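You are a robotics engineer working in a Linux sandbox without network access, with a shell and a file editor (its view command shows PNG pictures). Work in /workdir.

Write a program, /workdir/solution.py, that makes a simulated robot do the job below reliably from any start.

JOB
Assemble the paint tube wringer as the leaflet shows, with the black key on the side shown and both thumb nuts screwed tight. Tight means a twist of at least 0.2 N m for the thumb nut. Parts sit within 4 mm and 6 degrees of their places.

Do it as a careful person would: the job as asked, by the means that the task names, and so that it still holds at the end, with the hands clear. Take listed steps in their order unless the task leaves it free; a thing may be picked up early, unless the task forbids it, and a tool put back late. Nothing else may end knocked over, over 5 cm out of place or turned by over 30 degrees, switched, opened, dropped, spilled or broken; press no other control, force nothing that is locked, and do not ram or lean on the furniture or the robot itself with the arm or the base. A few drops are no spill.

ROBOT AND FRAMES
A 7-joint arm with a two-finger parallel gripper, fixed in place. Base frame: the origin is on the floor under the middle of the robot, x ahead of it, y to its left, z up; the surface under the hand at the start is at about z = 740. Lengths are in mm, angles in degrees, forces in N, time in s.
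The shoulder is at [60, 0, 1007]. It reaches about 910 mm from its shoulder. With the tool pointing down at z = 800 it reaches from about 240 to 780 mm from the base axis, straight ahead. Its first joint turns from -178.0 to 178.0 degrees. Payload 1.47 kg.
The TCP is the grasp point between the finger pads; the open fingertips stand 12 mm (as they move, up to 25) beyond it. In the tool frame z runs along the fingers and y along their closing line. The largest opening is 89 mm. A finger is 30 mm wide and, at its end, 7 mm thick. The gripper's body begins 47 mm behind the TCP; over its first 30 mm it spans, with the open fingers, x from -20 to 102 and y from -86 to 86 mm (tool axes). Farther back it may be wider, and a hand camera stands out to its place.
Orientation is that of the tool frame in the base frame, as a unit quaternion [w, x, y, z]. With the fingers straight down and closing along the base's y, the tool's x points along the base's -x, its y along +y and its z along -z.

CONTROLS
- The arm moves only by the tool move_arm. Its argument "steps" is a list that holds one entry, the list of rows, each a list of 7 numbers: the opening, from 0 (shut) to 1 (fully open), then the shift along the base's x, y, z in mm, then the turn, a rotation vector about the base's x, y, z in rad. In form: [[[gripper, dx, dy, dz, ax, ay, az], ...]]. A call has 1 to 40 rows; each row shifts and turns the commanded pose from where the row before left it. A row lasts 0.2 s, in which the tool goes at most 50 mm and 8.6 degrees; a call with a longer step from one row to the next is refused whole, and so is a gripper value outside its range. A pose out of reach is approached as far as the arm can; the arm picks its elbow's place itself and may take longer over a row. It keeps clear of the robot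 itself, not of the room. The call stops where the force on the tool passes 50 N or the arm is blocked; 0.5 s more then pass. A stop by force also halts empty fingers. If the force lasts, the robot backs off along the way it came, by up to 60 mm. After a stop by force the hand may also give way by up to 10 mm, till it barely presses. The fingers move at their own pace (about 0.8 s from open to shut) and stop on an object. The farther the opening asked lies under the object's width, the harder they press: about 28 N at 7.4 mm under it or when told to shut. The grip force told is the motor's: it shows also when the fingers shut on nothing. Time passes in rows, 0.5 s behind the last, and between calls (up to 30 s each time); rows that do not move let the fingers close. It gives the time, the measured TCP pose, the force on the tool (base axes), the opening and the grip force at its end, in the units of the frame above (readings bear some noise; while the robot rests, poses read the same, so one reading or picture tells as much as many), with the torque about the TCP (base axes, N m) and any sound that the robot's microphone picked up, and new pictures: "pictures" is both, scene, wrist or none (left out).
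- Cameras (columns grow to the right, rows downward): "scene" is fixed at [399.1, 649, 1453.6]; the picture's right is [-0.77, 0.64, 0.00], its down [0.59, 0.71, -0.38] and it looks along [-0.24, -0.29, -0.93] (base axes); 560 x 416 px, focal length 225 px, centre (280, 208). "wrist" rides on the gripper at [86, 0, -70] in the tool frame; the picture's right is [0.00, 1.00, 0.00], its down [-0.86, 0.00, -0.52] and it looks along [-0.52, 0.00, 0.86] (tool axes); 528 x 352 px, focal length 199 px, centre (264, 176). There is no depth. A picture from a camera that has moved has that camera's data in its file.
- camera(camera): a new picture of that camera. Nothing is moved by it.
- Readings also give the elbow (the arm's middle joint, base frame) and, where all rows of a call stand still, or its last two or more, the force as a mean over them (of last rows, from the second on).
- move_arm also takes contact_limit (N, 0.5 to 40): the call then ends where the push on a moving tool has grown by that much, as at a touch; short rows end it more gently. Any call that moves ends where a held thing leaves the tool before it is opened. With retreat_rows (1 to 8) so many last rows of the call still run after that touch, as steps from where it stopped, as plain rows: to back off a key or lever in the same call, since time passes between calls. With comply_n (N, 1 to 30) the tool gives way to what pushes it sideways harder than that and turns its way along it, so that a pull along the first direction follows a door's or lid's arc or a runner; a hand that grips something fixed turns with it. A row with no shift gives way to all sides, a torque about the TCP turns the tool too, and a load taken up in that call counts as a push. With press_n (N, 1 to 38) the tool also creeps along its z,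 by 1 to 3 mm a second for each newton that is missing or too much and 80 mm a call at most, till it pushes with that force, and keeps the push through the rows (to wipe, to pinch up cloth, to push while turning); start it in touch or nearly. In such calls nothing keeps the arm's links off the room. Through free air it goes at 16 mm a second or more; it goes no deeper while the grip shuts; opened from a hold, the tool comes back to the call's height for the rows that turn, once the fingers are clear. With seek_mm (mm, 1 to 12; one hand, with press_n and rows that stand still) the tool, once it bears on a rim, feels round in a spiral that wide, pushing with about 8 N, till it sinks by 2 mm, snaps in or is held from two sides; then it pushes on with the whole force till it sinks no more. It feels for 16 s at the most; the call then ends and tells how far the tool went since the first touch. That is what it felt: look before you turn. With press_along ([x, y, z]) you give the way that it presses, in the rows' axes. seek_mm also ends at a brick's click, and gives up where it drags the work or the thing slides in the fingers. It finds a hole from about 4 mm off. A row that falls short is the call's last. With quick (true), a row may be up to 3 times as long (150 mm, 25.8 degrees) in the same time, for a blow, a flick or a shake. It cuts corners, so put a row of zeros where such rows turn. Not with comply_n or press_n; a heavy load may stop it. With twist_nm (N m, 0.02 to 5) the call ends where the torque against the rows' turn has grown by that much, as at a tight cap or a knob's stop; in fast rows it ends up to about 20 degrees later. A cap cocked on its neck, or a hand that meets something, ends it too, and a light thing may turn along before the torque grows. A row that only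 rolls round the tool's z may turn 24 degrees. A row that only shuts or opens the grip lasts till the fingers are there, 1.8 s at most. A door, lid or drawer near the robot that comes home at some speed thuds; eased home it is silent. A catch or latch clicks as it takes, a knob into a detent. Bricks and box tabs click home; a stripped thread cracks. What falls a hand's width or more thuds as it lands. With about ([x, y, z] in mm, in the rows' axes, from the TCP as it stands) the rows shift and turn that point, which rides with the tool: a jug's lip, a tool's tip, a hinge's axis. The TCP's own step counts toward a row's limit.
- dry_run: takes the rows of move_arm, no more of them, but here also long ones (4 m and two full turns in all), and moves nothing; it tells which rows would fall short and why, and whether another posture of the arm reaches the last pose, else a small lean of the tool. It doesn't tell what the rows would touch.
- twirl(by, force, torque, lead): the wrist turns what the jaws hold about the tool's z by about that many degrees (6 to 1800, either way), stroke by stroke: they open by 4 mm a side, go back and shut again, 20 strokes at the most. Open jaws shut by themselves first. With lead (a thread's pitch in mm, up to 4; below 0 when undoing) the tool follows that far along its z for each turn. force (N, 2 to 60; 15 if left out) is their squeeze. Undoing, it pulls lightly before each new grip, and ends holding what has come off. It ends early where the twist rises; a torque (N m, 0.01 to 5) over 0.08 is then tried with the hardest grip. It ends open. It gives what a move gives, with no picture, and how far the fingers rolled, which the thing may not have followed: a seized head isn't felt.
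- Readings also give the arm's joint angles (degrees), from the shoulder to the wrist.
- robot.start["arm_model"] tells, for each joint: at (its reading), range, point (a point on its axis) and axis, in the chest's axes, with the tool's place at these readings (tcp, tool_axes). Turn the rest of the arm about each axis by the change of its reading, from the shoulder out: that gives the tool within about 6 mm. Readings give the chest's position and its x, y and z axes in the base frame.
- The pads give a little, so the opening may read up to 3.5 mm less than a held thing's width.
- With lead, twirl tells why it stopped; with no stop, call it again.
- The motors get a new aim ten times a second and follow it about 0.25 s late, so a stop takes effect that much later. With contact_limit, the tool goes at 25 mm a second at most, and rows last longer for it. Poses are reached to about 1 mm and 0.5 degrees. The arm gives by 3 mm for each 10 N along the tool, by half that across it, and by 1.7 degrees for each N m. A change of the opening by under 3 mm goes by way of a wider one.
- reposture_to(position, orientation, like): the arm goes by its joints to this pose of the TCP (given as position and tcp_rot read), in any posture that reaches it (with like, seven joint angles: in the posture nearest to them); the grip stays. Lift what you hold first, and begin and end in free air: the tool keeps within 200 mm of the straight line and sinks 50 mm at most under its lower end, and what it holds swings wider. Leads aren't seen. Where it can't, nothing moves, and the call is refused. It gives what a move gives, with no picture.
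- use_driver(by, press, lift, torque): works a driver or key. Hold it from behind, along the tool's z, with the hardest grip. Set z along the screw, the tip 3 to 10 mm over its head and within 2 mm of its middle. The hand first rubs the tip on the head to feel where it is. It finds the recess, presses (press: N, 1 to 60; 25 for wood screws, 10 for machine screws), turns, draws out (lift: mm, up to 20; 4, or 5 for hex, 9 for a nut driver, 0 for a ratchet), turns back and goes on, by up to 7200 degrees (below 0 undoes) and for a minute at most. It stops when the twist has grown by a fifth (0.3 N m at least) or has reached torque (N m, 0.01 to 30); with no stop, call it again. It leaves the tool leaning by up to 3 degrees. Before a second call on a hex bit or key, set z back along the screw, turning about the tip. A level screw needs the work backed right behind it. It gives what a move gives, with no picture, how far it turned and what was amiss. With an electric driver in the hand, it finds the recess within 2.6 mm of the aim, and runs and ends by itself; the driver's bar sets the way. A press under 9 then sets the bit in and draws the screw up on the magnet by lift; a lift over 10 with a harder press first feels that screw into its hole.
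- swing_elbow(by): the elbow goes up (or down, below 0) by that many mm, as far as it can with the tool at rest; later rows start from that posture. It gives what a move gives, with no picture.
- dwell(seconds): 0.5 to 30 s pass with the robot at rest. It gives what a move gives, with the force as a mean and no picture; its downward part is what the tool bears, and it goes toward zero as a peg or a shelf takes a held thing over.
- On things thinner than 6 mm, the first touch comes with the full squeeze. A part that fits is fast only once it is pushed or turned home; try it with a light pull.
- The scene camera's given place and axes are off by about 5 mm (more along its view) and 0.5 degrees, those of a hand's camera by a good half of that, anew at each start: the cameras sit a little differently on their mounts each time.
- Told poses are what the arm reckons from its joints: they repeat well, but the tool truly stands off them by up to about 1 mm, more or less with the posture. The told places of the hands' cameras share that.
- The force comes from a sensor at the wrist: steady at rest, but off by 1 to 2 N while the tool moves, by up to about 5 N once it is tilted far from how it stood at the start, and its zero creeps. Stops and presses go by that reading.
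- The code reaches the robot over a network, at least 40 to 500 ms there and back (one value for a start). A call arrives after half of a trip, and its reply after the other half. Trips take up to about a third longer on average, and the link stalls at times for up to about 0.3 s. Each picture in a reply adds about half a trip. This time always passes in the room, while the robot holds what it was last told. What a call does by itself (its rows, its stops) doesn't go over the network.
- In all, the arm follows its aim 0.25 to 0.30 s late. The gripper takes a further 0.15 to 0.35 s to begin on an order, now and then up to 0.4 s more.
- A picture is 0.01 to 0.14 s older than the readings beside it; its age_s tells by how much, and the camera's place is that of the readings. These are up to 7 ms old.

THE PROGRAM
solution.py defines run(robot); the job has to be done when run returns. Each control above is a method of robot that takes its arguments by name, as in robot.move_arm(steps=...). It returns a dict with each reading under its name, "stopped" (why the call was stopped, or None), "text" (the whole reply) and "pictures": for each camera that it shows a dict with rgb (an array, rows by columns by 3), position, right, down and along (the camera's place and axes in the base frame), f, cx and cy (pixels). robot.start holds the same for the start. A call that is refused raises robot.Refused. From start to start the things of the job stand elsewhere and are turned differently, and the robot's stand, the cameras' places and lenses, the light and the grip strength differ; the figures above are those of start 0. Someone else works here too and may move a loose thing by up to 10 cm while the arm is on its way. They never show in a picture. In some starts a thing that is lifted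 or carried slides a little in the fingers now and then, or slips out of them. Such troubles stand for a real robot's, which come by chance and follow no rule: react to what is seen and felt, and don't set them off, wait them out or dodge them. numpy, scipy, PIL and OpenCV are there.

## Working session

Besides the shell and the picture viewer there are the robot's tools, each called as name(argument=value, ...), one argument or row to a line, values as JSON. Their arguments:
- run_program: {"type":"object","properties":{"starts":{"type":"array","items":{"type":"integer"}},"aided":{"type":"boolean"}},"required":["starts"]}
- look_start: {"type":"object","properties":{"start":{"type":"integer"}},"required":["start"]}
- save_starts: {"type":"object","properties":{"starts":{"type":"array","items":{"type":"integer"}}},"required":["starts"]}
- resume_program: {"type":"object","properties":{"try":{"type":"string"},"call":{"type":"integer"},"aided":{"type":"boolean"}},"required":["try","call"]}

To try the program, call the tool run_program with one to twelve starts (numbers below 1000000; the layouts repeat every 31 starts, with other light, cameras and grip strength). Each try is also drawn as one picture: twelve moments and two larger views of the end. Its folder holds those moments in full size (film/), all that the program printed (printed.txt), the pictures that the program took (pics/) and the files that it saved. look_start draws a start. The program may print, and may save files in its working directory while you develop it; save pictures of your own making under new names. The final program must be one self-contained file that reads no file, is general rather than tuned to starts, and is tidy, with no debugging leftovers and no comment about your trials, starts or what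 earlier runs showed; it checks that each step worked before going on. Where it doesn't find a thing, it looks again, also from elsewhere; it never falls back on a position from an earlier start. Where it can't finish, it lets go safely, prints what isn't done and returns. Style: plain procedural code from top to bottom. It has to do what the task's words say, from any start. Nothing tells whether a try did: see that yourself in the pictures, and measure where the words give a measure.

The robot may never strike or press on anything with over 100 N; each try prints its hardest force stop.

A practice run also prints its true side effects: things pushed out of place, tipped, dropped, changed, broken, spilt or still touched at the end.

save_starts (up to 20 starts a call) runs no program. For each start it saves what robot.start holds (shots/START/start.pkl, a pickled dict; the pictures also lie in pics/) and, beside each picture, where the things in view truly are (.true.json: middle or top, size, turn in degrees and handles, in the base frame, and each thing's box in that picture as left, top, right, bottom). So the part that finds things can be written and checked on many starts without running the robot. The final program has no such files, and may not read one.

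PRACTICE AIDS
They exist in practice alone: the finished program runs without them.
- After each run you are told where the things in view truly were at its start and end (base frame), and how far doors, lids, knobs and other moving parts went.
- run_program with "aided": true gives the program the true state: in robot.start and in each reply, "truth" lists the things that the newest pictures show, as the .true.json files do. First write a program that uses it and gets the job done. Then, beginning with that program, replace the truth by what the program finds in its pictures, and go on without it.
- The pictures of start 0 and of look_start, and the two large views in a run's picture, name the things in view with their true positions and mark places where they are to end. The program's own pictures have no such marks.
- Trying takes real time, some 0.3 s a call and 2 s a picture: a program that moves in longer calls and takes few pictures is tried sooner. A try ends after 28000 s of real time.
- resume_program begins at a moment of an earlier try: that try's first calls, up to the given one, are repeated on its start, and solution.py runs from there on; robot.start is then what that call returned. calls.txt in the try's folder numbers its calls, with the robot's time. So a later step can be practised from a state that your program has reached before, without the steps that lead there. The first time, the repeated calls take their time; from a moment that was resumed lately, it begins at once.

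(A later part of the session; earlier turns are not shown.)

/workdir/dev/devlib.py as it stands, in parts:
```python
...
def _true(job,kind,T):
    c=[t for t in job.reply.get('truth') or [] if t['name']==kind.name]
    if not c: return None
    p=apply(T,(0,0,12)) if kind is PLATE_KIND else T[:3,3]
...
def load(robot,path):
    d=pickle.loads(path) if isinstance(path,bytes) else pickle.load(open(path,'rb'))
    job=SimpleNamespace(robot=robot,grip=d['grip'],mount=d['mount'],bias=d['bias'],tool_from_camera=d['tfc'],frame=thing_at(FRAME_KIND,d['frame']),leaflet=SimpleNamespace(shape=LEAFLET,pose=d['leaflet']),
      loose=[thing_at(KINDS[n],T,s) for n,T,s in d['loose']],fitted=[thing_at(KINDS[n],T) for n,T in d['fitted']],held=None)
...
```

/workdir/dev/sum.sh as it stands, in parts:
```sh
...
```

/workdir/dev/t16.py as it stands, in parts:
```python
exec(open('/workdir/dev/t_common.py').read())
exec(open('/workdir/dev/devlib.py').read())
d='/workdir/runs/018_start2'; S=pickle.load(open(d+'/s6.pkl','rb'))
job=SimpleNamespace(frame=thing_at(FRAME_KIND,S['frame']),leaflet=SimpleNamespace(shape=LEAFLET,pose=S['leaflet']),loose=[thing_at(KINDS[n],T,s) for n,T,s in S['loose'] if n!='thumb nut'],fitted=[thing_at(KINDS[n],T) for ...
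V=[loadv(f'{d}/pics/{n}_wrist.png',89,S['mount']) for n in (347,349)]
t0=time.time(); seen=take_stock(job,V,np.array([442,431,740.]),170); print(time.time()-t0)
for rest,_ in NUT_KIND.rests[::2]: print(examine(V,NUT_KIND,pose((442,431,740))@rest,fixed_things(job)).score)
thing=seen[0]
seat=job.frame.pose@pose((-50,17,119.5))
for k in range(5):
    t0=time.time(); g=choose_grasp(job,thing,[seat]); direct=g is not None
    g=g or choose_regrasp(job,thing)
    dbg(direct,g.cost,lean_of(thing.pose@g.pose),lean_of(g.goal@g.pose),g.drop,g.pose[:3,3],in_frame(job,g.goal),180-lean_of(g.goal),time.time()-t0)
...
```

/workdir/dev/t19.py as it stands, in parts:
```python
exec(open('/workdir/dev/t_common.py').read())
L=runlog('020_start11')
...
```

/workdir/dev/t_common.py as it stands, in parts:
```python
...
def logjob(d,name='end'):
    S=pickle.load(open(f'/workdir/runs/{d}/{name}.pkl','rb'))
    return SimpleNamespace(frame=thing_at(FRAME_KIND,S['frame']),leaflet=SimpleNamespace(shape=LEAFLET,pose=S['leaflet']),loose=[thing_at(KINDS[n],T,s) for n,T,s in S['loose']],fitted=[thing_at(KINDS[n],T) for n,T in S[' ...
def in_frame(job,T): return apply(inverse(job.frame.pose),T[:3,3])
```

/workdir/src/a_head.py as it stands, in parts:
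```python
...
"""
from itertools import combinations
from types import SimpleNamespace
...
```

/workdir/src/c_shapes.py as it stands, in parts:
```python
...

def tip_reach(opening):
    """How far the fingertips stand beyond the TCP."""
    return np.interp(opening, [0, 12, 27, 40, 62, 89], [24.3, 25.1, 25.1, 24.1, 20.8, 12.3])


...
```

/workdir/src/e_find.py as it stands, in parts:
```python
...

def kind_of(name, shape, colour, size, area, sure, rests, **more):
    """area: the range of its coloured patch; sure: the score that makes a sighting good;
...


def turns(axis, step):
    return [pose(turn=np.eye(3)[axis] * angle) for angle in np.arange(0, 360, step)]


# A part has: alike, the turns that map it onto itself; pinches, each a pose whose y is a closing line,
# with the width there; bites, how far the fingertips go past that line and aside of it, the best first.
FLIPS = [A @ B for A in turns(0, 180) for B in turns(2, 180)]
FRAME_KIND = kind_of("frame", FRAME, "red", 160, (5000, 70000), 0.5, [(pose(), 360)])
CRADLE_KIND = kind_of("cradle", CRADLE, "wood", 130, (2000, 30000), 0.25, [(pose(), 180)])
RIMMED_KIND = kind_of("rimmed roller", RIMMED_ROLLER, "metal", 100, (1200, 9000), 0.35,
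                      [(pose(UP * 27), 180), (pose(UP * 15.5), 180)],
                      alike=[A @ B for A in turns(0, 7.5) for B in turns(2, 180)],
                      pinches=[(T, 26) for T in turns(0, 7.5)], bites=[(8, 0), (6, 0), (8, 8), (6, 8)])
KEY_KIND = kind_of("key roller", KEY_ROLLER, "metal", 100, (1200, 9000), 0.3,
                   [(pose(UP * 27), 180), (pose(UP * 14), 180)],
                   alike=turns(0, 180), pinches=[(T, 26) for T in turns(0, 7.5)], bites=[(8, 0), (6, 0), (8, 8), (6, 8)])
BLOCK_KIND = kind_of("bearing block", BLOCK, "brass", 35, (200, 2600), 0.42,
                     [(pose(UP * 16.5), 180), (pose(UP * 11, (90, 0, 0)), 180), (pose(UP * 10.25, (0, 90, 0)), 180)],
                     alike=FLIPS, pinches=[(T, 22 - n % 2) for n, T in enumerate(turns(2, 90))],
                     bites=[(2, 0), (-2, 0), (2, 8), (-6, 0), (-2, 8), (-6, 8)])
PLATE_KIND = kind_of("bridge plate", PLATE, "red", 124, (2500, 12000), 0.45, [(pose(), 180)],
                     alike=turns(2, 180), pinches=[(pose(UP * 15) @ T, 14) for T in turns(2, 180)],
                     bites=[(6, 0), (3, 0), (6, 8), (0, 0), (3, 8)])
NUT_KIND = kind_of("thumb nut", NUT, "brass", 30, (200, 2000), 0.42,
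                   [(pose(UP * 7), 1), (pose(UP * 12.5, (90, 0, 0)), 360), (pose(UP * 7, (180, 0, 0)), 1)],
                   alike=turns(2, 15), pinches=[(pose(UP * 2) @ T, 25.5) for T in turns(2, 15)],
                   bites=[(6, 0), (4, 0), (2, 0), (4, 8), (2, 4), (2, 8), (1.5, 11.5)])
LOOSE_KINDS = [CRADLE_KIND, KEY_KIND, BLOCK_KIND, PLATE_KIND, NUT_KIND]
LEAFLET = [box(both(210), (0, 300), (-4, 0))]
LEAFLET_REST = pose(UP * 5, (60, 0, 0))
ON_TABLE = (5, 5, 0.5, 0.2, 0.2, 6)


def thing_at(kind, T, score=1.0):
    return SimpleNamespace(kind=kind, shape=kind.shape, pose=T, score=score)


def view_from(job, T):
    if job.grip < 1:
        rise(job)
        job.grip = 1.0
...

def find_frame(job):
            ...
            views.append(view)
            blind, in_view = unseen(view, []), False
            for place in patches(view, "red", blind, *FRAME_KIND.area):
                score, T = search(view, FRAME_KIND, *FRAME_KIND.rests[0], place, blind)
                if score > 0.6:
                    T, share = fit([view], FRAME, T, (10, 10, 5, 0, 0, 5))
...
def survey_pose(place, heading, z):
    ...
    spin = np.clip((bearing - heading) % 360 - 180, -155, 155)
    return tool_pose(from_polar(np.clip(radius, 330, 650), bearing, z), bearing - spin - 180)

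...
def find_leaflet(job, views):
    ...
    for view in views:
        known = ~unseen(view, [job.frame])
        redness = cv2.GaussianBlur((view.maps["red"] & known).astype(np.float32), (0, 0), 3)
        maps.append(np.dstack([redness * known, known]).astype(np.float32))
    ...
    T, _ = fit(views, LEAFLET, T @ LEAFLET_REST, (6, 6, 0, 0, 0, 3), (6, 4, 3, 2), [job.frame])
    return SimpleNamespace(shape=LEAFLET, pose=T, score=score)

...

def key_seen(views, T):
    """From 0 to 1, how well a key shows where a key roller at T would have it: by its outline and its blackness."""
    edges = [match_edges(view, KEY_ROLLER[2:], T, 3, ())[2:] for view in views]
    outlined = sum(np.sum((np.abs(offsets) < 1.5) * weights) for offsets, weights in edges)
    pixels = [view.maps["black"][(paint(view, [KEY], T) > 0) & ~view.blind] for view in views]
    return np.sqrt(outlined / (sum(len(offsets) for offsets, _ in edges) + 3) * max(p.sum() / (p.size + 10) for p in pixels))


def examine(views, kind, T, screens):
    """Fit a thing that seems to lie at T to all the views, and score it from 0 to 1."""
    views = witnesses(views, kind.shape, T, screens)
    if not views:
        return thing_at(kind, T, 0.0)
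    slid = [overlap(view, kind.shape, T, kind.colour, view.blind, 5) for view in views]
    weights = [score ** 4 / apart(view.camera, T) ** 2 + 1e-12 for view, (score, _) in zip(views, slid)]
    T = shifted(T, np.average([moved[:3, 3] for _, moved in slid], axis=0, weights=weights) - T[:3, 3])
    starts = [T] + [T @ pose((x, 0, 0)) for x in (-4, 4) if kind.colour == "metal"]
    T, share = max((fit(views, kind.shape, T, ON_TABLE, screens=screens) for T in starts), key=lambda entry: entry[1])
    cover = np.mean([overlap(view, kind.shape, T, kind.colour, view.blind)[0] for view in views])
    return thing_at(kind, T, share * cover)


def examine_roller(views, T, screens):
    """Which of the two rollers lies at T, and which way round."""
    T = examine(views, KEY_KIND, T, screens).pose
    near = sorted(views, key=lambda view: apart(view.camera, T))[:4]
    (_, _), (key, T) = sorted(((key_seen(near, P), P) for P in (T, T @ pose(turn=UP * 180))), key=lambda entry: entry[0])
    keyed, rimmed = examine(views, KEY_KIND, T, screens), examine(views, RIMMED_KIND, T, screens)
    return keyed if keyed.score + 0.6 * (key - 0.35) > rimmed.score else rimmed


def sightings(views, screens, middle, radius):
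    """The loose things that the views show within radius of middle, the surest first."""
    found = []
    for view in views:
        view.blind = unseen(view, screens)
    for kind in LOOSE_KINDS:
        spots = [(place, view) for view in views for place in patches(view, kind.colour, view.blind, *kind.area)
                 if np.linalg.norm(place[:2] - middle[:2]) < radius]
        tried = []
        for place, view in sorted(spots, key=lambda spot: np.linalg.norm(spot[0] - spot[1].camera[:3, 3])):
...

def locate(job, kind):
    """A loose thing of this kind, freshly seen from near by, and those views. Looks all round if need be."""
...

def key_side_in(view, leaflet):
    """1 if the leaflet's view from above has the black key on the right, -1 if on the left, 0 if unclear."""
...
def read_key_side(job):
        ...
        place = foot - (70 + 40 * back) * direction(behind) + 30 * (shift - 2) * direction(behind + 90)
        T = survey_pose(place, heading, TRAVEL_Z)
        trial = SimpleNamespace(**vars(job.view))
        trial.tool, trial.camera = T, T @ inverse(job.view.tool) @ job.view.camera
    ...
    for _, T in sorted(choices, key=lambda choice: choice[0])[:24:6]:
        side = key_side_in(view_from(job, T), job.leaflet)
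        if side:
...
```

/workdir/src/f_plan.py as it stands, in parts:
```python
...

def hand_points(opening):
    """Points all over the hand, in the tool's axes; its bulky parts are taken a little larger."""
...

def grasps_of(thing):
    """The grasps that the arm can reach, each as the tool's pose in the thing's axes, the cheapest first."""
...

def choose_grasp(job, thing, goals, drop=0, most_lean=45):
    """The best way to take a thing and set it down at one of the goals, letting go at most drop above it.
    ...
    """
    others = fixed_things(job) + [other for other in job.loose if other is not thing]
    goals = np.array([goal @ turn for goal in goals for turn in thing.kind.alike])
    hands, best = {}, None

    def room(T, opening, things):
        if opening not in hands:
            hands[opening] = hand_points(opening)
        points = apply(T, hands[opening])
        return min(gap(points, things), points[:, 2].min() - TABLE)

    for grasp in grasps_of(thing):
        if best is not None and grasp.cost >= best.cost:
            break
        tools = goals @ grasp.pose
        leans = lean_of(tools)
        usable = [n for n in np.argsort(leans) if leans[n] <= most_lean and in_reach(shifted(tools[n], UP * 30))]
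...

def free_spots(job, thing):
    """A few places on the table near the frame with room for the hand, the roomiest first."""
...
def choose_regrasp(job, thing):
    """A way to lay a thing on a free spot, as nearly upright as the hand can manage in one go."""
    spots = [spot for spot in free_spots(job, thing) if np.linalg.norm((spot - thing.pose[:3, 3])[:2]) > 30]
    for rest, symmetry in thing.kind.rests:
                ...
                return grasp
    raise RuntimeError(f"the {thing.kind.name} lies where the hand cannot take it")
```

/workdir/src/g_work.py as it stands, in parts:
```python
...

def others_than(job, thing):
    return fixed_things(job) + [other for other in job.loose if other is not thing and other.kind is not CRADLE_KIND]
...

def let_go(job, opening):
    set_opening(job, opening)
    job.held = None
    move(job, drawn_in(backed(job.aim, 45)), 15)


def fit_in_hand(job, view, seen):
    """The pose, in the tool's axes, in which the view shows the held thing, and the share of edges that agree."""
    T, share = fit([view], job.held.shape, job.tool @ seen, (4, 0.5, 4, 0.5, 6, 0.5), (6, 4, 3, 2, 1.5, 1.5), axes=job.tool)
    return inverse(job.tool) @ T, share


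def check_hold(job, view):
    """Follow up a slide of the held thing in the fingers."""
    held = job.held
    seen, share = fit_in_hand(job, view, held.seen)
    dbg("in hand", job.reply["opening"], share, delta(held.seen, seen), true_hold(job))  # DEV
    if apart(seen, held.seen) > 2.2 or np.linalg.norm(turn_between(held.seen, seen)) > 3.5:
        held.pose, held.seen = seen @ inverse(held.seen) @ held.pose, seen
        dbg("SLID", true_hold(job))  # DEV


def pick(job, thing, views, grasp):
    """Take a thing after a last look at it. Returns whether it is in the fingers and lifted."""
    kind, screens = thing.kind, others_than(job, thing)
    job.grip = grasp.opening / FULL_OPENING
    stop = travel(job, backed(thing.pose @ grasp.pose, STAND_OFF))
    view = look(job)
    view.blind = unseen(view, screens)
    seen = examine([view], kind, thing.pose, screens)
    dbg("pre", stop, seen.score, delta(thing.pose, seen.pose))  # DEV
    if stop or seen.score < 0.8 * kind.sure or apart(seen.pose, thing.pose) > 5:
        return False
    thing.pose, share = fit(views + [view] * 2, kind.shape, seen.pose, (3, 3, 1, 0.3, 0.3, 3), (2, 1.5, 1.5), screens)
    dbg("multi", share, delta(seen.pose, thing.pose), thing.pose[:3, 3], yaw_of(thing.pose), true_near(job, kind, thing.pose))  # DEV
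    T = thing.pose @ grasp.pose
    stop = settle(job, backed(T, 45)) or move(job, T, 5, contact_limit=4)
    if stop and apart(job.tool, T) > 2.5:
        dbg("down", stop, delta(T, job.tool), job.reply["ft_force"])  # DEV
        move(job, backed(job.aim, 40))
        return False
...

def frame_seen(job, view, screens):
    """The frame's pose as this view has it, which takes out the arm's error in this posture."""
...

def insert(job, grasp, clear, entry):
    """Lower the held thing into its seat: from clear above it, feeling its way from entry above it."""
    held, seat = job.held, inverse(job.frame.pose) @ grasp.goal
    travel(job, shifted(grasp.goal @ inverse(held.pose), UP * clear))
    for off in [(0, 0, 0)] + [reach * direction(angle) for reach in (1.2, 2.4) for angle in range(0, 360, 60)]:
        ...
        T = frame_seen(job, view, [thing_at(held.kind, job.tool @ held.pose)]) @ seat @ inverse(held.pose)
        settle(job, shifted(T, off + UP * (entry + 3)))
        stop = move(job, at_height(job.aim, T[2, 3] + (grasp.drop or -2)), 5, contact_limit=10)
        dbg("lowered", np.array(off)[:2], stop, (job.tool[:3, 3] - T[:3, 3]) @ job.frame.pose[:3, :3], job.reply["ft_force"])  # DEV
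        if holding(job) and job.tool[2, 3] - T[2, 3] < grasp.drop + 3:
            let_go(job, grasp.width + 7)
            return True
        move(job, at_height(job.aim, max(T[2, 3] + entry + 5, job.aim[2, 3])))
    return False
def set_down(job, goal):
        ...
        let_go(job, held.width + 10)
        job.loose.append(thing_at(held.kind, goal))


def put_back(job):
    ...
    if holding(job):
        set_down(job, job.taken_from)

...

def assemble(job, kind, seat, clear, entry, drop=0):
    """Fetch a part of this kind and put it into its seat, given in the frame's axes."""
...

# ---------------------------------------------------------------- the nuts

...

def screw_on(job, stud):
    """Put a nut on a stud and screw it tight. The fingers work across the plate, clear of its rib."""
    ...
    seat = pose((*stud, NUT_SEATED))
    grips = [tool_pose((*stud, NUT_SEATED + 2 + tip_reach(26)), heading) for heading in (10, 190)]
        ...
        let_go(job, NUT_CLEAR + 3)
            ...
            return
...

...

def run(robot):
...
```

```bash
cd /workdir && python3 - <<'E'
def sub(path, old, new):
    s=open(path).read(); assert s.count(old)==1, (path, old, s.count(old)); open(path,'w').write(s.replace(old,new))
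def between(path, a, b, new):
    s=open(path).read(); i=s.index(a); j=s.index(b,i) if b else len(s); open(path,'w').write(s[:i]+new+s[j:])
p='src/e_find.py'
between(p,'def kind_of(','def view_from(','''def turns(axis, step):
    return [pose(turn=np.eye(3)[axis] * angle) for angle in np.arange(0, 360, step)]


# A kind of thing has: area, the range of its coloured patch in mm2; sure, the score that makes a sighting
# good; rests, its poses on the table or in the cradle, each with the turn that leaves its looks alike.
# A part also has: alike, the turns that map it onto itself; pinches, each a pose whose y is a closing line,
# with the width there; bites, how far the fingertips go past that line and aside of it, the best first.
FRAME_KIND = SimpleNamespace(
    name="frame", shape=FRAME, colour="red", size=160, area=(5000, 70000), sure=0.6, rests=[(pose(), 360)])
LEAFLET_KIND = SimpleNamespace(name="leaflet", shape=LEAFLET, colour="all")
CRADLE_KIND = SimpleNamespace(
    name="cradle", shape=CRADLE, colour="wood", size=130, area=(2000, 30000), sure=0.25, rests=[(pose(), 180)])
RIMMED_KIND = SimpleNamespace(
    name="rimmed roller", shape=RIMMED_ROLLER, colour="metal", size=100, area=(1200, 9000), sure=0.35,
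    rests=[(pose(UP * 15.5), 180), (pose(UP * 27), 180)],
    alike=[A @ B for A in turns(0, 7.5) for B in turns(2, 180)],
    pinches=[(T, 26) for T in turns(0, 7.5)], bites=[(8, 0), (6, 0), (8, 8), (6, 8), (4, 0), (6, 16)])
KEY_KIND = SimpleNamespace(
    name="key roller", shape=KEY_ROLLER, colour="metal", size=100, area=(1200, 9000), sure=0.3,
    rests=[(pose(UP * 13), 180), (pose(UP * 27), 180)],
    alike=turns(0, 180), pinches=RIMMED_KIND.pinches, bites=RIMMED_KIND.bites)
BLOCK_KIND = SimpleNamespace(
    name="bearing block", shape=BLOCK, colour="brass", size=35, area=(200, 2600), sure=0.42,
    rests=[(pose(UP * 16.5), 180), (pose(UP * 11, (90, 0, 0)), 180), (pose(UP * 10.25, (0, 90, 0)), 180)],
    alike=[A @ B for A in turns(0, 180) for B in turns(2, 180)],
    pinches=[(T, 22 - n % 2) for n, T in enumerate(turns(2, 90))],
    bites=[(2, 0), (-2, 0), (2, 8), (-6, 0), (-2, 8), (-6, 8)])
PLATE_KIND = SimpleNamespace(
    name="bridge plate", shape=PLATE, colour="red", size=124, area=(2500, 12000), sure=0.45, rests=[(pose(), 180)],
    alike=turns(2, 180), pinches=[(pose(UP * 15) @ T, 14) for T in turns(2, 180)],
    bites=[(6, 0), (3, 0), (6, 8), (0, 0), (3, 8), (6, 16), (0, 16), (6, 24), (0, 24)])
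NUT_KIND = SimpleNamespace(
    name="thumb nut", shape=NUT, colour="brass", size=30, area=(200, 2000), sure=0.42,
    rests=[(pose(UP * 7), 1), (pose(UP * 12.5, (90, 0, 0)), 360), (pose(UP * 7, (180, 0, 0)), 1)],
    alike=turns(2, 15), pinches=[(pose(UP * 2) @ T, 25.5) for T in turns(2, 15)],
    bites=[(6, 0), (4, 0), (2, 0), (4, 8), (2, 4), (2, 8), (1.5, 11.5)])
LOOSE_KINDS = [CRADLE_KIND, KEY_KIND, BLOCK_KIND, PLATE_KIND, NUT_KIND]
ON_TABLE, ASKEW = (5, 5, 0.5, 0.2, 0.2, 6), (5, 5, 5, 10, 10, 10)


def thing_at(kind, T, score=1.0, askew=False):
    return SimpleNamespace(kind=kind, shape=kind.shape, pose=T, score=score, askew=askew)


def fixed_things(job):
    return [job.frame, job.leaflet] + job.fitted


''')
sub('src/c_shapes.py','''

def tip_reach(''','''LEAFLET, LEAFLET_REST = [box(both(210), (0, 300), (-4, 0))], pose(UP * 5, (60, 0, 0))


def tip_reach(''')
sub(p,'''            blind, in_view = unseen(view, []), False
            for place in patches(view, "red", blind, *FRAME_KIND.area):
                score, T = search(view, FRAME_KIND, *FRAME_KIND.rests[0], place, blind)
                if score > 0.6:''','''            screen_off(view, [])
            in_view = False
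            for place in patches(view, FRAME_KIND):
                score, T = search(view, FRAME_KIND, *FRAME_KIND.rests[0], place)
                if score > FRAME_KIND.sure:''')
sub(p,'np.clip(radius, 330, 650)','np.clip(radius, 330, 670)')
sub(p,'''        known = ~unseen(view, [job.frame])
''','''        screen_off(view, [job.frame])
        known = ~view.blind["red"]
''')
sub(p,"    return SimpleNamespace(shape=LEAFLET, pose=T, score=score)","    return thing_at(LEAFLET_KIND, T, score)")
between(p,'def key_seen(','def key_side_in(','''def key_seen(views, T):
    """From 0 to 1, how well a key shows where a key roller at T would have it: by its outline and its blackness."""
    edges = [match_edges(view, KEY_ROLLER[2:], T, 3, ())[2:] for view in views]
    outlined = sum(np.sum((np.abs(offsets) < 1.5) * weights) for offsets, weights in edges)
    pixels = [view.maps["black"][(paint(view, [KEY], T) > 0) & ~view.blind["black"]] for view in views]
    blackness = max(black.sum() / (black.size + 10) for black in pixels)
    return np.sqrt(blackness * outlined / (sum(len(offsets) for offsets, _ in edges) + 3))


def examine(views, kind, T, screens, askew=False):
    """Fit a thing that seems to lie at T to all the views, and score it from 0 to 1."""
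    views = witnesses(views, kind.shape, T, screens)
    if not views:
        return thing_at(kind, T, 0.0)
    scores, places = zip(*[overlap(view, kind, T, 5) for view in views])
    weights = [score ** 4 / apart(view.camera, T) ** 2 + 1e-12 for view, score in zip(views, scores)]
    T = shifted(T, np.average(places, axis=0, weights=weights) - T[:3, 3])
    starts = [T] + [T @ pose((x, 0, 0)) for x in (-4, 4) if kind.colour == "metal"]
    fits = [fit(views, kind.shape, start, ASKEW if askew else ON_TABLE, screens=screens) for start in starts]
    T, share = max(fits, key=lambda entry: entry[1])
    return thing_at(kind, T, share * np.mean([overlap(view, kind, T)[0] for view in views]), askew)


def identify(views, kind, T, screens, askew=False):
    """Examine a thing; for a roller, also tell which of the two it is and how its key lies."""
    if kind.colour != "metal":
        return examine(views, kind, T, screens, askew)
    T = examine(views, KEY_KIND, T, screens, askew).pose
    near = sorted(views, key=lambda view: apart(view.camera, T))[:4]
    ways = [T @ end @ spin for end in turns(2, 180) for spin in turns(0, 15)[:12]]
    key, T = max(((key_seen(near, way) - 0.1 * abs(way[2, 1]), way) for way in ways), key=first)
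    keyed, rimmed = (examine(views, roller, T, screens, askew) for roller in (KEY_KIND, RIMMED_KIND))
    return keyed if keyed.score + 0.6 * (key - 0.35) > rimmed.score else rimmed


def core_gap(thing, others):
    """The distance from the others to a thing made a little smaller: 0 where it would go through them."""
    core = apply(thing.pose, skin([solid for solid in thing.shape if not solid.plain], 4, -2.5))
    return gap(core, others) if core[:, 2].min() > TABLE - 1 else 0.0


def explained(place, kind, found, margin):
    return any(thing.kind.colour == kind.colour and thing.score > kind.sure + margin
               and np.linalg.norm(thing.pose[:3, 3] - place) < 0.6 * kind.size for thing in found)


def things_lying(views, screens, middle, radius):
    """All that may lie on the table or in the cradle within radius of middle."""
    found = []
    for kind in LOOSE_KINDS:
        spots = [(place, view) for view in views for place in patches(view, kind) if level_distance(place, middle) < radius]
        tried = []
        for place, view in sorted(spots, key=lambda spot: np.linalg.norm(spot[0] - spot[1].camera[:3, 3])):
            if explained(place, kind, found, 0.3) or sum(level_distance(place, old) < 0.4 * kind.size for old in tried) > 1:
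                continue
            for rest, symmetry in kind.rests:
                score, T = search(view, kind, rest, symmetry, place)
                if score > 0.35:
                    found.append(identify(views, kind, T, screens))
            tried.append(place)
    return [thing for thing in found if core_gap(thing, screens) > 0]


def things_askew(views, screens, middle, radius, kind, lying):
    """All of one kind that may lean or lie on something else within radius of middle."""
    supports = screens + [thing for thing in lying if thing.score > thing.kind.sure + 0.3 or thing.kind is CRADLE_KIND]
    found, tried = [], []
    for pair in combinations([(view, place) for view in views for place in patches(view, kind)], 2):
        place, miss = meeting_point(*zip(*pair))
        if (miss < 0.15 * kind.size and -10 < place[2] - TABLE < 140 and level_distance(place, middle) < radius
                and gap(place[None], supports, kind.size) < 0.7 * kind.size and not explained(place, kind, lying, 0.3)
                and all(np.linalg.norm(place - old) > 0.4 * kind.size for old in tried)):
            tried.append(place)
            seeing = [view for view in views if overlap(view, kind, pose(place), kind.size // 5)[0] > 0.1]
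            for T in search_askew(seeing, kind, place) if len(seeing) > 1 else []:
                found.append(identify(views, kind, T, screens, askew=True))
    return [thing for thing in found if core_gap(thing, screens) > 0 and core_gap(thing, supports) < 6]


def take_stock(job, views, middle, radius, wanted=None):
    """Bring the list of loose things up to date within radius of middle. Returns those seen."""
    screens, seen = fixed_things(job), []
    for view in views:
        screen_off(view, screens)
    found = things_lying(views, screens, middle, radius)
    if wanted is not None:
        found += things_askew(views, screens, middle, radius, wanted, found)

    def is_new(thing):
        return not any(other.kind.colour == thing.kind.colour and apart(other.pose, thing.pose) < 0.2 * thing.kind.size + 11
                       for other in seen)

    for thing in sorted(found, key=lambda thing: 0.06 * thing.askew - thing.score):
        if thing.score > 0.7 * thing.kind.sure and is_new(thing):
            seen.append(thing)
    job.loose = seen + [thing for thing in job.loose if is_new(thing) and (
        level_distance(thing.pose[:3, 3], middle) > radius - 30 or not witnesses(views, thing.shape, thing.pose, screens))]
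    show_stock(job, seen)  # DEV
    return seen


def imagined(job, T):
    """The view that the camera would have with the tool at T and the fingers open."""
    camera = T @ inverse(job.view.tool) @ job.view.camera
    return SimpleNamespace(**{**vars(job.view), "tool": T, "camera": camera, "hand": hand_shape(FULL_OPENING)[:9]})


def look_round(job, place):
    """Three views, well apart, of what lies round a place, past the hand and the frame."""
    points = [place + reach * direction(angle) for reach in (15, 50) for angle in range(0, 360, 30)]
    hand, choices, chosen = skin(hand_shape(FULL_OPENING), 30), [], []
    for heading in range(0, 360, 15):
        for ahead in (-50, -10, 30, 70):
            view = imagined(job, survey_pose(place + ahead * direction(heading), heading, TRAVEL_Z))
            if gap(apply(view.tool, hand), [job.leaflet], 30) == 30:
                hidden = 1 - in_sight(view, np.array(points), fixed_things(job)).mean()
                choices.append((np.linalg.norm(view.camera[:3, 3] - place) + 600 * hidden, view))
    for _ in range(3):
        costs = [cost + 2 * sum(max(130 - apart(view.camera, old.camera), 0) for old in chosen) for cost, view in choices]
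        chosen.append(choices[np.argmin(costs)][1])
    poses = sorted((view.tool for view in chosen), key=wrist_spin, reverse=job.reply["joint angles"][6] > 0)
    return [view_from(job, T) for T in poses]


def locate(job, kind, hint):
    """A loose thing of this kind, freshly seen from near by, and those views.

    Looks at the hint if there is one, then where such things were last seen, then all over the table.
    """
    lookouts = [apply(job.frame.pose, (x, y, 15)) for x in range(-440, 441, 220) for y in (-330, -110, 110)]
    lookouts = [place for place in lookouts if 280 < polar(place)[0] < 850]
    lookouts.sort(key=lambda place: level_distance(place, job.frame.pose[:3, 3] if hint is None else hint))
    visited = []
    while True:
        known = [thing for thing in job.loose
                 if thing.kind is kind or (thing.kind is CRADLE_KIND and kind.colour == "metal")]
        known.sort(key=lambda thing: -thing.score if hint is None else level_distance(thing.pose[:3, 3], hint))
        places = ([] if hint is None else [hint]) + [thing.pose[:3, 3] for thing in known] + lookouts
        place = next((place for place in places if all(level_distance(place, old) > 40 for old in visited)), None)
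        if place is None:
            raise RuntimeError(f"no {kind.name} was found")
        visited.append(place)
        views = look_round(job, place)
        seen = take_stock(job, views, place, 170, kind)
        for thing in sorted(seen, key=lambda thing: level_distance(thing.pose[:3, 3], place)):
            if (thing.kind is kind and thing.score > kind.sure and level_distance(thing.pose[:3, 3], place) < 90
                    and len(witnesses(views, thing.shape, thing.pose, fixed_things(job))) > 1):
                return thing, views


''')
between(p,'''        T = survey_pose(place, heading, TRAVEL_Z)
        trial''','''        side = key_side_in''','''        view = imagined(job, survey_pose(place, heading, TRAVEL_Z))
        hidden = 1 - in_sight(view, panel, [job.frame]).mean()
        choices.append((apart(view.camera, job.leaflet.pose @ pose((150, 65, 0))) + 2000 * hidden, view.tool))
    for _, T in sorted(choices, key=first)[:24:6]:
''')
open(p,'a').write('\n\n')
open('dev/devlib.py','a').write('''def show_stock(job,seen):
    out=[]
    for t in seen:
        r=_true(job,t.kind,t.pose) if hasattr(job,'reply') else None
        tilt=180-lean_of(t.pose)
        out.append("%s%s %.2f (%.0f %.0f %.0f t%.0f)%s;"%(t.kind.name[:3],'*'*t.askew,t.score,*in_frame(job,t.pose),tilt,'' if r is None or (np.linalg.norm(r[1])<2.5 and not t.askew) else ' ERR%.0f/t%d'%(np.linalg.norm(r[1]),r[0]['tilt'])))
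    print("   stock",*out)
''')
sub('dev/devlib.py',"leaflet=SimpleNamespace(shape=LEAFLET,pose=d['leaflet'])","leaflet=thing_at(LEAFLET_KIND,d['leaflet'])")
sub('dev/t_common.py',"leaflet=SimpleNamespace(shape=LEAFLET,pose=S['leaflet'])","leaflet=thing_at(LEAFLET_KIND,S['leaflet'])")
open('dev/t_common.py','a').write('''exec(open('/workdir/dev/devlib.py').read())
def groups(n,tag='inspect'):
    """consecutive views with this tag"""
    L=runlog(n); out=[]; cur=[]
    for e in L+[dict(tag='')]:
        if e['tag']==tag: cur.append(e)
        elif cur: out.append(cur); cur=[]
    return out
def jobat(n,e):
    job=logjob(n); job.fitted=[thing_at(KINDS[k],T) for k,T in e['fitted']]; job.loose=[]; job.reply={'truth':e['truth'],'joint angles':e['joints']}; return job
''')
E
cat > dev/t21.py <<'E'
exec(open('/workdir/dev/t_common.py').read())
for n in sys.argv[1:]:
    print('##',n)
    order=[RIMMED_KIND,KEY_KIND,BLOCK_KIND,BLOCK_KIND,PLATE_KIND,NUT_KIND,NUT_KIND]
    for g in groups(n):
        g=g[-2:]; job=jobat(n,g[-1]); V=[logview(e) for e in g]; kind=order[len(job.fitted)]
        job.reply['truth']=g[0]['truth']+g[1]['truth']
        mid=np.mean([v.tool[:3,3] for v in V],axis=0)
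        t0=time.time(); print(kind.name[:3],end=' '); take_stock(job,V,mid,170,kind); 
        if time.time()-t0>3: print('     took %.1f'%(time.time()-t0))
E
python3 dev/t21.py 020_start11 020_start1 020_start10 2>&1 | cut -c1-220
```

```text
## 020_start11
rim    stock rim 0.77 (-255 -137 27 t0); key 0.70 (-226 -66 27 t0) ERR13/t0; cra 0.36 (-241 -101 0 t0);
     took 3.1
key    stock key 0.68 (-226 -66 27 t0) ERR13/t0; cra 0.47 (-241 -101 1 t0);
bea    stock bea 0.81 (-10 -177 16 t0); cra 0.36 (-126 -336 0 t0);
bea    stock thu 0.88 (129 -55 7 t0); bea 0.79 (240 -165 16 t0); cra 0.25 (122 -313 -0 t0);
     took 3.9
bri    stock thu 0.91 (29 104 7 t0); bri 0.89 (161 66 -0 t0); thu 0.79 (129 -56 7 t0);
bri    stock thu 0.89 (29 104 7 t0); thu 0.83 (129 -56 7 t0); bri* 0.77 (103 27 4 t10) ERR0/t9;
     took 4.4
## 020_start1
rim    stock rim 0.73 (-180 51 27 t0); cra 0.38 (-182 89 0 t0);
key    stock bea 0.84 (-11 78 16 t0); cra 0.50 (-182 88 0 t0);
## 020_start10
rim    stock rim 0.57 (-211 -122 27 t0); key 0.51 (-171 -56 27 t0) ERR13/t0; cra 0.32 (-192 -89 1 t0);
     took 15.7
key    stock bea 0.72 (-41 -126 16 t0); key 0.54 (-172 -57 27 t0) ERR13/t0; cra 0.44 (-191 -89 1 t0);
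     took 8.3
key    stock bea 0.66 (-40 -126 16 t0); key 0.59 (-170 -59 27 t135) ERR13/t45; cra 0.45 (-191 -90 0 t0); cra 0.20 (-218 -129 -0 t0);
     took 7.7
bea    stock thu 0.86 (230 -88 7 t0); bri 0.80 (260 82 -0 t0); thu 0.76 (84 130 7 t0); bea 0.68 (154 2 16 t0);
bea    stock bea 0.70 (-40 -126 16 t0); cra 0.36 (-192 -89 -0 t0);
bri    stock bri 0.82 (260 81 -0 t0); thu 0.80 (230 -88 7 t0);
thu    stock thu 0.65 (230 -88 7 t0);
thu    stock thu 0.80 (85 130 7 t0);
```

```bash
cd /workdir && cat > dev/t22.py <<'E'
exec(open('/workdir/dev/t_common.py').read())
n='020_start1'; ims=[]
for g in groups(n):
    g=g[-2:]; job=jobat(n,g[-1]); V=[logview(e) for e in g]
    mid=np.mean([v.tool[:3,3] for v in V],axis=0)
    for v in V: screen_off(v,fixed_things(job))
    for v in V:
        im=v.rgb.astype(np.uint8).copy(); im[v.maps['metal']]=(0,255,255); im[v.blind['metal']]//=2; ims.append(im)
        print([np.round(in_frame(job,pose(p))) for p in patches(v,KEY_KIND)])
        for p in patches(v,KEY_KIND):
            for rest,sym in KEY_KIND.rests:
                s,T=search(v,KEY_KIND,rest,sym,p)
                if s>.3:
                    t=identify(V,KEY_KIND,T,fixed_things(job)); print('   ',round(s,2),t.kind.name,round(t.score,2),in_frame(job,t.pose),core_gap(t,fixed_things(job)),len(witnesses(V,t.shape,t.pose,fixed_things(job))))
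tile(ims,W=1100)
E
python3 dev/t22.py
```

```text
[array([ -65., -236.,   15.]), array([-187.,  141.,   15.]), array([-185.,   57.,   15.])]
    0.78 key roller 0.38 [-188.76  142.69   12.98] 10.0 2
    0.83 key roller 0.53 [-183.44  126.72   26.72] 10.0 2
    0.8 rimmed roller 0.44 [-187.69   59.87   13.06] 10.0 2
    0.85 rimmed roller 0.73 [-180.34   50.85   26.82] 10.0 2
[array([-188.,   60.,   15.]), array([-215.,  141.,   15.])]
    0.79 rimmed roller 0.46 [-187.57   59.25   13.05] 10.0 2
    0.83 rimmed roller 0.73 [-180.33   50.84   26.83] 10.0 2
    0.77 rimmed roller 0.35 [-192.73  141.95   12.97] 10.0 2
    0.73 key roller 0.53 [-183.48  126.72   26.72] 10.0 2
[array([ -59., -235.,   15.]), array([-188.,  141.,   15.])]
    0.8 key roller 0.43 [-190.9   136.91   12.94] 10.0 2
    0.83 key roller 0.46 [-184.16  131.36   27.04] 10.0 1
[array([-200.,  142.,   15.])]
    0.86 key roller 0.44 [-190.11  141.19   12.99] 10.0 1
    0.89 key roller 0.46 [-184.14  131.36   27.03] 10.0 1
```

View /workdir/dev/a.png

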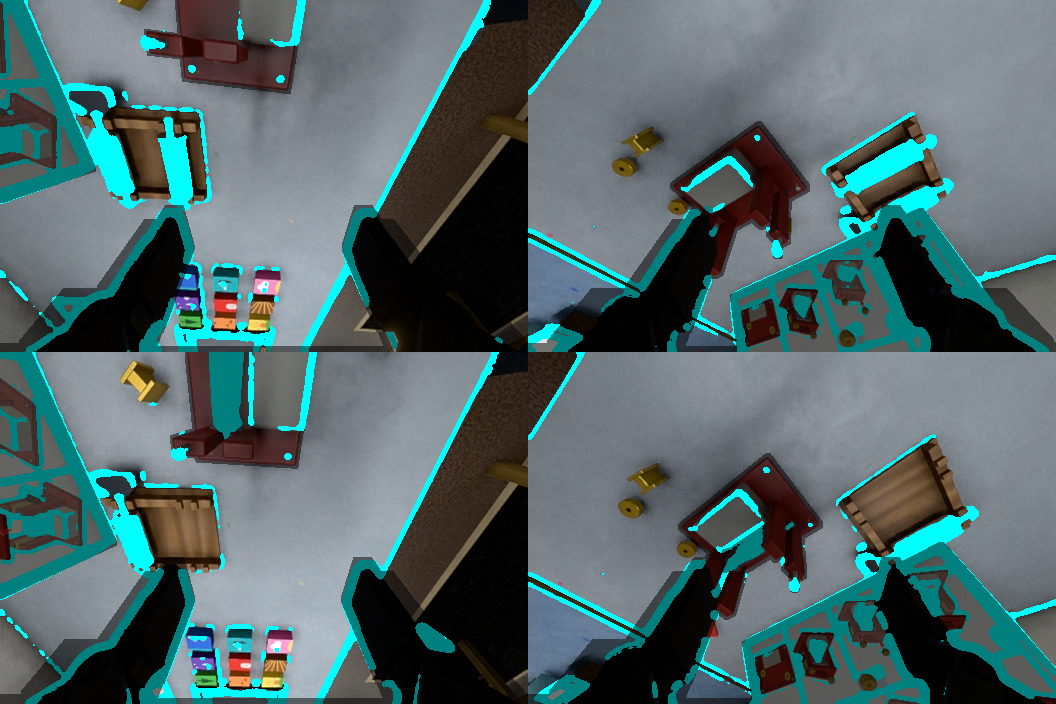

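```bash
cd /workdir && cat > dev/ed.py <<'E'
def sub(path, old, new):
    s=open(path).read(); assert s.count(old)==1, (path, old, s.count(old)); open(path,'w').write(s.replace(old,new))
def between(path, a, b, new):
    s=open(path).read(); i=s.index(a); j=s.index(b,i) if b else len(s); open(path,'w').write(s[:i]+new+s[j:])
E
python3 - <<'E'
exec(open('dev/ed.py').read())
sub('src/a_head.py','from itertools','from functools import lru_cache\nfrom itertools')
p='src/e_find.py'
sub(p,'def locate(job, kind, hint):','def locate(job, kind):')
sub(p,"Looks at the hint if there is one, then where such things were last seen, then all over the table.","Looks where one was last left, then where such things were seen, then all over the table.")
between(p,'''    lookouts.sort(''','''        place = next(''','''    hints = [] if job.left_at is None else [job.left_at]
    near = (hints + [job.frame.pose[:3, 3]])[0]
    lookouts.sort(key=lambda place: level_distance(place, near))
    visited = []
    while True:
        known = [thing for thing in job.loose
                 if thing.kind is kind or (thing.kind is CRADLE_KIND and kind.colour == "metal")]
        known.sort(key=lambda thing: (thing.kind is not kind, thing.score < kind.sure, level_distance(thing.pose[:3, 3], near)))
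        places = hints + [thing.pose[:3, 3] for thing in known] + lookouts
''')
p='src/f_plan.py'
sub(p,'def hand_points(','@lru_cache\ndef hand_points(')
between(p,'def grasps_of(','def grasps_of(','''def room(T, opening, things):
    """How far the hand at T stays from the things and the table, up to 10 mm."""
    points = apply(T, hand_points(opening))
    return min(gap(points, things), points[:, 2].min() - TABLE)


def all_but(job, thing):
    return fixed_things(job) + [other for other in job.loose if other is not thing]


''')
between(p,'def choose_grasp(','def free_spots(','''def room_to_take(thing, grasp, others):
    """The room to spare on the way to a grasp, and the opening to come with."""
    T, wide, narrow = thing.pose @ grasp.pose, grasp.width + 14, grasp.width + 7
    if room(T, grasp.width, []) < 0.8 or room(T, wide, [thing]) < 1.2:
        return 0.0, wide
    way = [T, backed(T, 20), backed(T, STAND_OFF), shifted(backed(T, STAND_OFF), UP * 40)]
    return max((min(room(P, opening, others) for P in way) - (opening == narrow), opening) for opening in (wide, narrow))


def choose_grasp(job, thing, goals, drop=0, most_lean=45):
    """The best way to take a thing and set it down at one of the goals, letting go at most drop above it.

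    Returns the grasp with its goal, the height of letting go and the openings; None if there is no way.
    """
    others, best = all_but(job, thing), None
    goals = np.array([goal @ turn for goal in goals for turn in thing.kind.alike])
    for grasp in grasps_of(thing):
        if best is not None and grasp.cost >= best.cost:
            break
        tools = goals @ grasp.pose
        leans = lean_of(tools)
        usable = [n for n in np.argsort(leans) if leans[n] <= most_lean and in_reach(shifted(tools[n], UP * 30))]
        spare, opening = room_to_take(thing, grasp, others) if usable else (0, 0)
        for n in usable[:12] if spare >= 1 else []:
            heights = (height for height in range(drop + 1)
                       if room(shifted(tools[n], UP * height), grasp.width + 7, others) >= 1.5)
            height = next(heights, None)
            if height is not None:
                spins = wrist_spin(thing.pose @ grasp.pose), wrist_spin(tools[n])
                cost = grasp.cost + leans[n] / 10 + height / 6 + max(2.5 - spare, 0) + 3 * (opening < grasp.width + 14)
                cost += abs(spins[1] - spins[0]) / 360 + (abs(spins[1]) > 150)
                if best is None or cost < best.cost:
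                    best = SimpleNamespace(pose=grasp.pose, width=grasp.width, opening=opening,
                                           goal=goals[n], drop=height, cost=cost)
    return best


''')
sub(p,'''    others = fixed_things(job) + [other for other in job.loose if other is not thing]
    spots = [apply''','''    others = all_but(job, thing)
    spots = [apply''')
sub(p,"np.linalg.norm((spot - thing.pose[:3, 3])[:2]) > 30]","level_distance(spot, thing.pose[:3, 3]) > 30]")
sub(p,'''    raise RuntimeError(f"the {thing.kind.name} lies where the hand cannot take it")''','''    return None''')
sub(p,'as nearly upright as the hand can manage in one go."""','as nearly upright as the hand can manage in one go; or None."""')
p='src/g_work.py'
between(p,'def others_than(','def frame_seen(','''def let_go(job, opening):
    set_opening(job, opening)
    job.held = None
    move(job, drawn_in(backed(job.aim, 45)), 15)


def holding(job):
    """Whether the fingers still hold their thing. If not, it will be looked for under them."""
    if job.held is not None and not -5 < job.reply["opening"] - job.held.width < 3:
        dbg("LOST", job.reply["opening"], job.reply["stopped"], in_frame(job, job.tool), job.reply["time_s"])  # DEV
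        job.left_at = at_height(job.tool @ job.held.pose, TABLE + 15)[:3, 3]
        let_go(job, job.held.width + 7)
    return job.held is not None


def fit_in_hand(job, view, seen):
    """The pose, in the tool's axes, in which the view shows the held thing."""
    T, _ = fit([view], job.held.shape, job.tool @ seen, (4, 0.5, 4, 0.5, 6, 0.5), (6, 4, 3, 2, 1.5, 1.5), axes=job.tool)
    return inverse(job.tool) @ T


def check_hold(job, view):
    """Follow up a slide of the held thing in the fingers.

    One picture tells little about distance, so a shift across the line of sight is taken as a slide up or down.
    """
    held = job.held
    seen = fit_in_hand(job, view, held.seen)
    across = np.cross(seen[:3, 3] - (inverse(job.tool) @ view.camera)[:3, 3], (0, 1, 0))
    across, down = across / np.linalg.norm(across), -job.tool[2, :3] * [1, 0, 1]
    slide = (seen - held.seen)[:3, 3] @ across * (down @ across) / ((down @ across) ** 2 + 0.02)
    dbg("in hand", job.reply["opening"], slide, delta(held.seen, seen), true_hold(job))  # DEV
    if np.linalg.norm(turn_between(held.seen, seen)) > 5:
        held.pose, held.seen = seen @ inverse(held.seen) @ held.pose, seen
        dbg("TURNED", true_hold(job))  # DEV
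    elif not -3 < slide < 1.5:
        held.pose, held.seen = shifted(held.pose, slide * down), shifted(held.seen, slide * down)
        dbg("SLID", true_hold(job))  # DEV


def pick(job, thing, views, grasp):
    """Take a thing after a last look at it. Returns whether it is in the fingers and lifted."""
    kind, job.left_at = thing.kind, thing.pose[:3, 3]
    screens = [other for other in all_but(job, thing) if other.kind is not CRADLE_KIND]
    job.grip = grasp.opening / FULL_OPENING
    stop = travel(job, backed(thing.pose @ grasp.pose, STAND_OFF))
    view = look(job)
    screen_off(view, screens)
    seen = examine([view], kind, thing.pose, screens)
    dbg("pre", stop, seen.score, delta(thing.pose, seen.pose))  # DEV
    if stop or seen.score < 0.8 * kind.sure or apart(seen.pose, thing.pose) > 5:
        return False
    play = (3, 3, 3, 3, 3, 3) if thing.askew else (3, 3, 1, 0.3, 0.3, 3)
    thing.pose, _ = fit(views + [view] * 2, kind.shape, seen.pose, play, (2, 1.5, 1.5), screens)
    dbg("multi", _, delta(seen.pose, thing.pose), true_near(job, kind, thing.pose))  # DEV
    T = thing.pose @ grasp.pose
    stop = settle(job, backed(T, 45)) or move(job, T, 5, contact_limit=4)
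    if stop and apart(job.tool, T) > 2.5:
        dbg("BLOCKED", stop, delta(T, job.tool), job.reply["ft_force"])  # DEV
        move(job, backed(job.aim, 40))
        return False
    set_opening(job, 0)
    view = look(job)
    placed, _ = fit([view], kind.shape, thing.pose, (2, 2, 0.1, 0.3, 0.3, 3), (4, 3, 2, 1.5, 1.5), screens)
    job.held = SimpleNamespace(kind=kind, shape=kind.shape, width=grasp.width, pose=inverse(job.tool) @ placed, home=thing.pose)
    job.loose = [other for other in job.loose if other is not thing]
    dbg("shut", job.reply["opening"], _, delta(inverse(grasp.pose), job.held.pose), true_hold(job))  # DEV
    if not holding(job):
        return False
    job.held.seen = fit_in_hand(job, view, job.held.pose)
    lifted = shifted(job.aim, UP * 12)
    follow(job, line(job.aim, lifted, 6) + line(lifted, backed(lifted, 35), 15))
    if holding(job):
        check_hold(job, look(job))
    return holding(job)


''')
sub(p,'''        if holding(job) and job.tool[2, 3] - T[2, 3] < grasp.drop + 3:
            let_go''','''        if holding(job) and job.tool[2, 3] - T[2, 3] < grasp.drop + 3.5:
            job.left_at = grasp.goal[:3, 3]
            let_go''')
sub(p,'''        job.loose.append(thing_at(held.kind, goal))
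''','''        job.loose.append(thing_at(held.kind, goal))
        job.left_at = goal[:3, 3]
''')
sub(p,"set_down(job, job.taken_from)","set_down(job, job.held.home)")
between(p,'def assemble(','# ---------------------------------------------------------------- the nuts','''def set_aside(job, thing, views):
    """Lay a thing on a free spot, to be taken from there in a better way."""
    grasp = choose_regrasp(job, thing)
    dbg("ASIDE", *(() if grasp is None else (grasp.cost, lean_of(thing.pose @ grasp.pose), lean_of(grasp.goal @ grasp.pose), grasp.drop, in_frame(job, grasp.goal))))  # DEV
    if grasp is not None and pick(job, thing, views, grasp):
        set_down(job, grasp.goal)


def assemble(job, step):
    """Fetch a step's part and put it into its seat."""
    seat, job.left_at = job.frame.pose @ step.seat, None
    for _ in range(10):
        dbg("==", step.kind.name, job.reply["time_s"])  # DEV
        thing, views = locate(job, step.kind)
        grasp = None if thing.askew else choose_grasp(job, thing, [seat], step.drop)
        if grasp is None:
            set_aside(job, thing, views)
            continue
        dbg("grasp", grasp.cost, lean_of(thing.pose @ grasp.pose), lean_of(grasp.goal @ grasp.pose), grasp.drop)  # DEV
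        if pick(job, thing, views, grasp) and insert(job, grasp, step) and sits(job, step.kind, seat):
            return
        put_back(job)
    raise RuntimeError(f"the {step.kind.name} could not be put in")


def bring_forward(job, steps):
    """Set aside, while the frame is empty, the parts that the hand could not get at once it fills up."""
    for number, step in enumerate(steps):
        fitted = [thing_at(earlier.kind, job.frame.pose @ earlier.seat) for earlier in steps[:number]]
        for thing in [thing for thing in job.loose if thing.kind is step.kind and thing.score > step.kind.sure]:
            others = [job.frame, job.leaflet] + fitted
            if not any(room_to_take(thing, grasp, others)[0] > 2.5 for grasp in grasps_of(thing)):
                dbg("FORWARD", thing.kind.name, in_frame(job, thing.pose))  # DEV
                job.left_at = thing.pose[:3, 3]
                set_aside(job, *locate(job, step.kind))


''')
sub(p,'''def insert(job, grasp, clear, entry):
    """Lower the held thing into its seat: from clear above it, feeling its way from entry above it."""''','''def insert(job, grasp, step):
    """Lower the held thing into its seat, trying a little aside where it catches. Returns whether it went in."""''')
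sub(p,"UP * clear))","UP * step.clear))")
sub(p,"UP * (entry + 3)","UP * (step.entry + 3)")
sub(p,"T[2, 3] + entry + 5","T[2, 3] + step.entry + 5")
between(p,'def screw_on(','    grips = [','''def screw_tight(job, stud):
    """Screw down the nut that sits on a stud. The fingers work across the plate, clear of its rib."""
    seat = job.frame.pose @ pose((*stud, NUT_SEATED))
''')
sub(p,'''        if tight and sits(job, NUT_KIND, job.frame.pose @ seat, 2.0):
            job.fitted.append(thing_at(NUT_KIND, job.frame.pose @ seat))
            return
''','''        if tight and sits(job, NUT_KIND, seat, 2.0):
            return seat
''')
between(p,'def run(robot):',None,'''def steps_of_leaflet(key_side):
    """Each part with its seat in the frame, and three heights above that seat: the one to come in at,
    the one at which it begins to enter, and the most from which it may be let go."""
    rows = [(RIMMED_KIND, pose(UP * 34), 105, 82, 22), (KEY_KIND, pose(UP * 60, UP * (90 - 90 * key_side)), 79, 54, 10)]
    rows += [(BLOCK_KIND, pose((x, 0, 81.5)), 45, 35, 6) for x in (50, -50)]
    rows += [(PLATE_KIND, pose(UP * POST_TOP), 33, 21, 0)]
    rows += [(NUT_KIND, pose((*stud, NUT_SET_ON)), 18, 9, 0) for stud in STUDS]
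    return [SimpleNamespace(kind=kind, seat=seat, clear=clear, entry=entry, drop=drop)
            for kind, seat, clear, entry, drop in rows]


def run(robot):
    job = SimpleNamespace(robot=robot, grip=1.0, mount=np.eye(4), bias=np.eye(4), tool_from_camera=None,
                          loose=[], fitted=[], held=None, left_at=None)
    take_reply(job, robot.start)
    try:
        views = find_frame(job)
        views += calibrate(job, views)
        job.leaflet = find_leaflet(job, views)
        take_stock(job, views, job.frame.pose[:3, 3], 420)
        steps = steps_of_leaflet(read_key_side(job))
        bring_forward(job, steps)
        for step in steps:
            save(job, "s%d" % len(job.fitted))  # DEV
            assemble(job, step)
            seat = screw_tight(job, step.seat[:2, 3]) if step.kind is NUT_KIND else job.frame.pose @ step.seat
            job.fitted.append(thing_at(step.kind, seat))
        print("The wringer is assembled and both thumb nuts are tight.")
    except (RuntimeError, robot.Refused) as trouble:
        left = [step.kind.name for step in steps_of_leaflet(1)[len(job.fitted):]]
        print(f"Stopped: {trouble}. Not fitted: {', '.join(left)}.")
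        put_back(job)
    rise(job)
    finish(job)  # DEV
''')
sub('dev/devlib.py',"held=None)\n    if d['held']","held=None,left_at=None)\n    if d['held']")
sub('dev/sum.sh','LOST\\|SLID\\|Stopped\\|down \\|Error\\|END','LOST\\|SLID\\|TURNED\\|ASIDE\\|FORWARD\\|BLOCKED\\|Stopped\\|Error\\|END')
sub('dev/t_common.py',"def groups(n,tag='inspect'):","def groups(n,tag='look_round'):")
E
cat > dev/t23.py <<'E'
exec(open('/workdir/dev/t_common.py').read())
# offline: vantage choice, bring_forward test
def view_from(job,T):
    v=imagined(job,T); return v
for n in sys.argv[1:]:
    job=logjob(n,'s0'); L=runlog(n); job.view=logview(L[8]); job.reply={'joint angles':[0]*7}
    steps=steps_of_leaflet(1); out=[]
    t0=time.time()
    for number,step in enumerate(steps):
        fitted=[thing_at(e.kind,job.frame.pose@e.seat) for e in steps[:number]]
        for thing in job.loose:
            if thing.kind is step.kind and thing.score>step.kind.sure:
                ok=any(room_to_take(thing,g,[job.frame,job.leaflet]+fitted)[0]>2.5 for g in grasps_of(thing))
                if not ok: print(n,'FORWARD',number,thing.kind.name,in_frame(job,thing.pose),polar(thing.pose[:3,3])[0],choose_regrasp(job,thing) is not None)
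    t1=time.time()
    job.fitted=fitted
    for thing in job.loose:
        if thing.kind is CRADLE_KIND: continue
        V=look_round(job,thing.pose[:3,3])
        out.append('%s r%.0f w%d %s'%(thing.kind.name[:3],polar(thing.pose[:3,3])[0],len(witnesses(V,thing.shape,thing.pose,fixed_things(job))),[int(apart(v.camera,thing.pose)) for v in V]))
    print(n,'%.1f %.1f'%(t1-t0,time.time()-t1),*out)
E
python3 dev/t23.py 020_start1 020_start9 020_start12 020_start8 2>&1 | cut -c1-250; sh dev/build.sh
```

```text
020_start1 7.4 0.7 bri r683 w3 [276, 250, 282] bea r498 w3 [233, 269, 269] thu r488 w3 [242, 277, 277] thu r573 w3 [278, 278, 248] bea r720 w3 [257, 233, 274] rim r767 w3 [274, 232, 235] key r835 w3 [333, 268, 270]
020_start9 FORWARD 5 thumb nut [ 2.39 84.69  7.04] 749.7088933758976 True
020_start9 FORWARD 6 thumb nut [ 2.39 84.69  7.04] 749.7088933758976 True
020_start9 12.6 0.7 thu r750 w3 [273, 242, 283] bri r515 w3 [249, 284, 284] thu r548 w3 [277, 277, 242] bea r491 w3 [233, 269, 268] bea r804 w3 [257, 257, 316] rim r588 w3 [260, 260, 222] key r665 w2 [250, 222, 259]
020_start12 1.5 0.7 thu r657 w3 [277, 270, 242] bea r397 w3 [233, 269, 269] bea r631 w3 [269, 264, 233] thu r451 w3 [242, 278, 277] bri r676 w3 [278, 250, 283] rim r531 w3 [222, 260, 260] key r604 w3 [260, 260, 222]
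020_start8 1.4 0.7 thu r771 w3 [286, 254, 252] thu r415 w3 [243, 278, 277] bea r436 w3 [233, 270, 270] bri r676 w3 [278, 250, 283] bea r589 w3 [233, 270, 270] rim r596 w3 [259, 261, 223] key r671 w3 [255, 223, 260]
```

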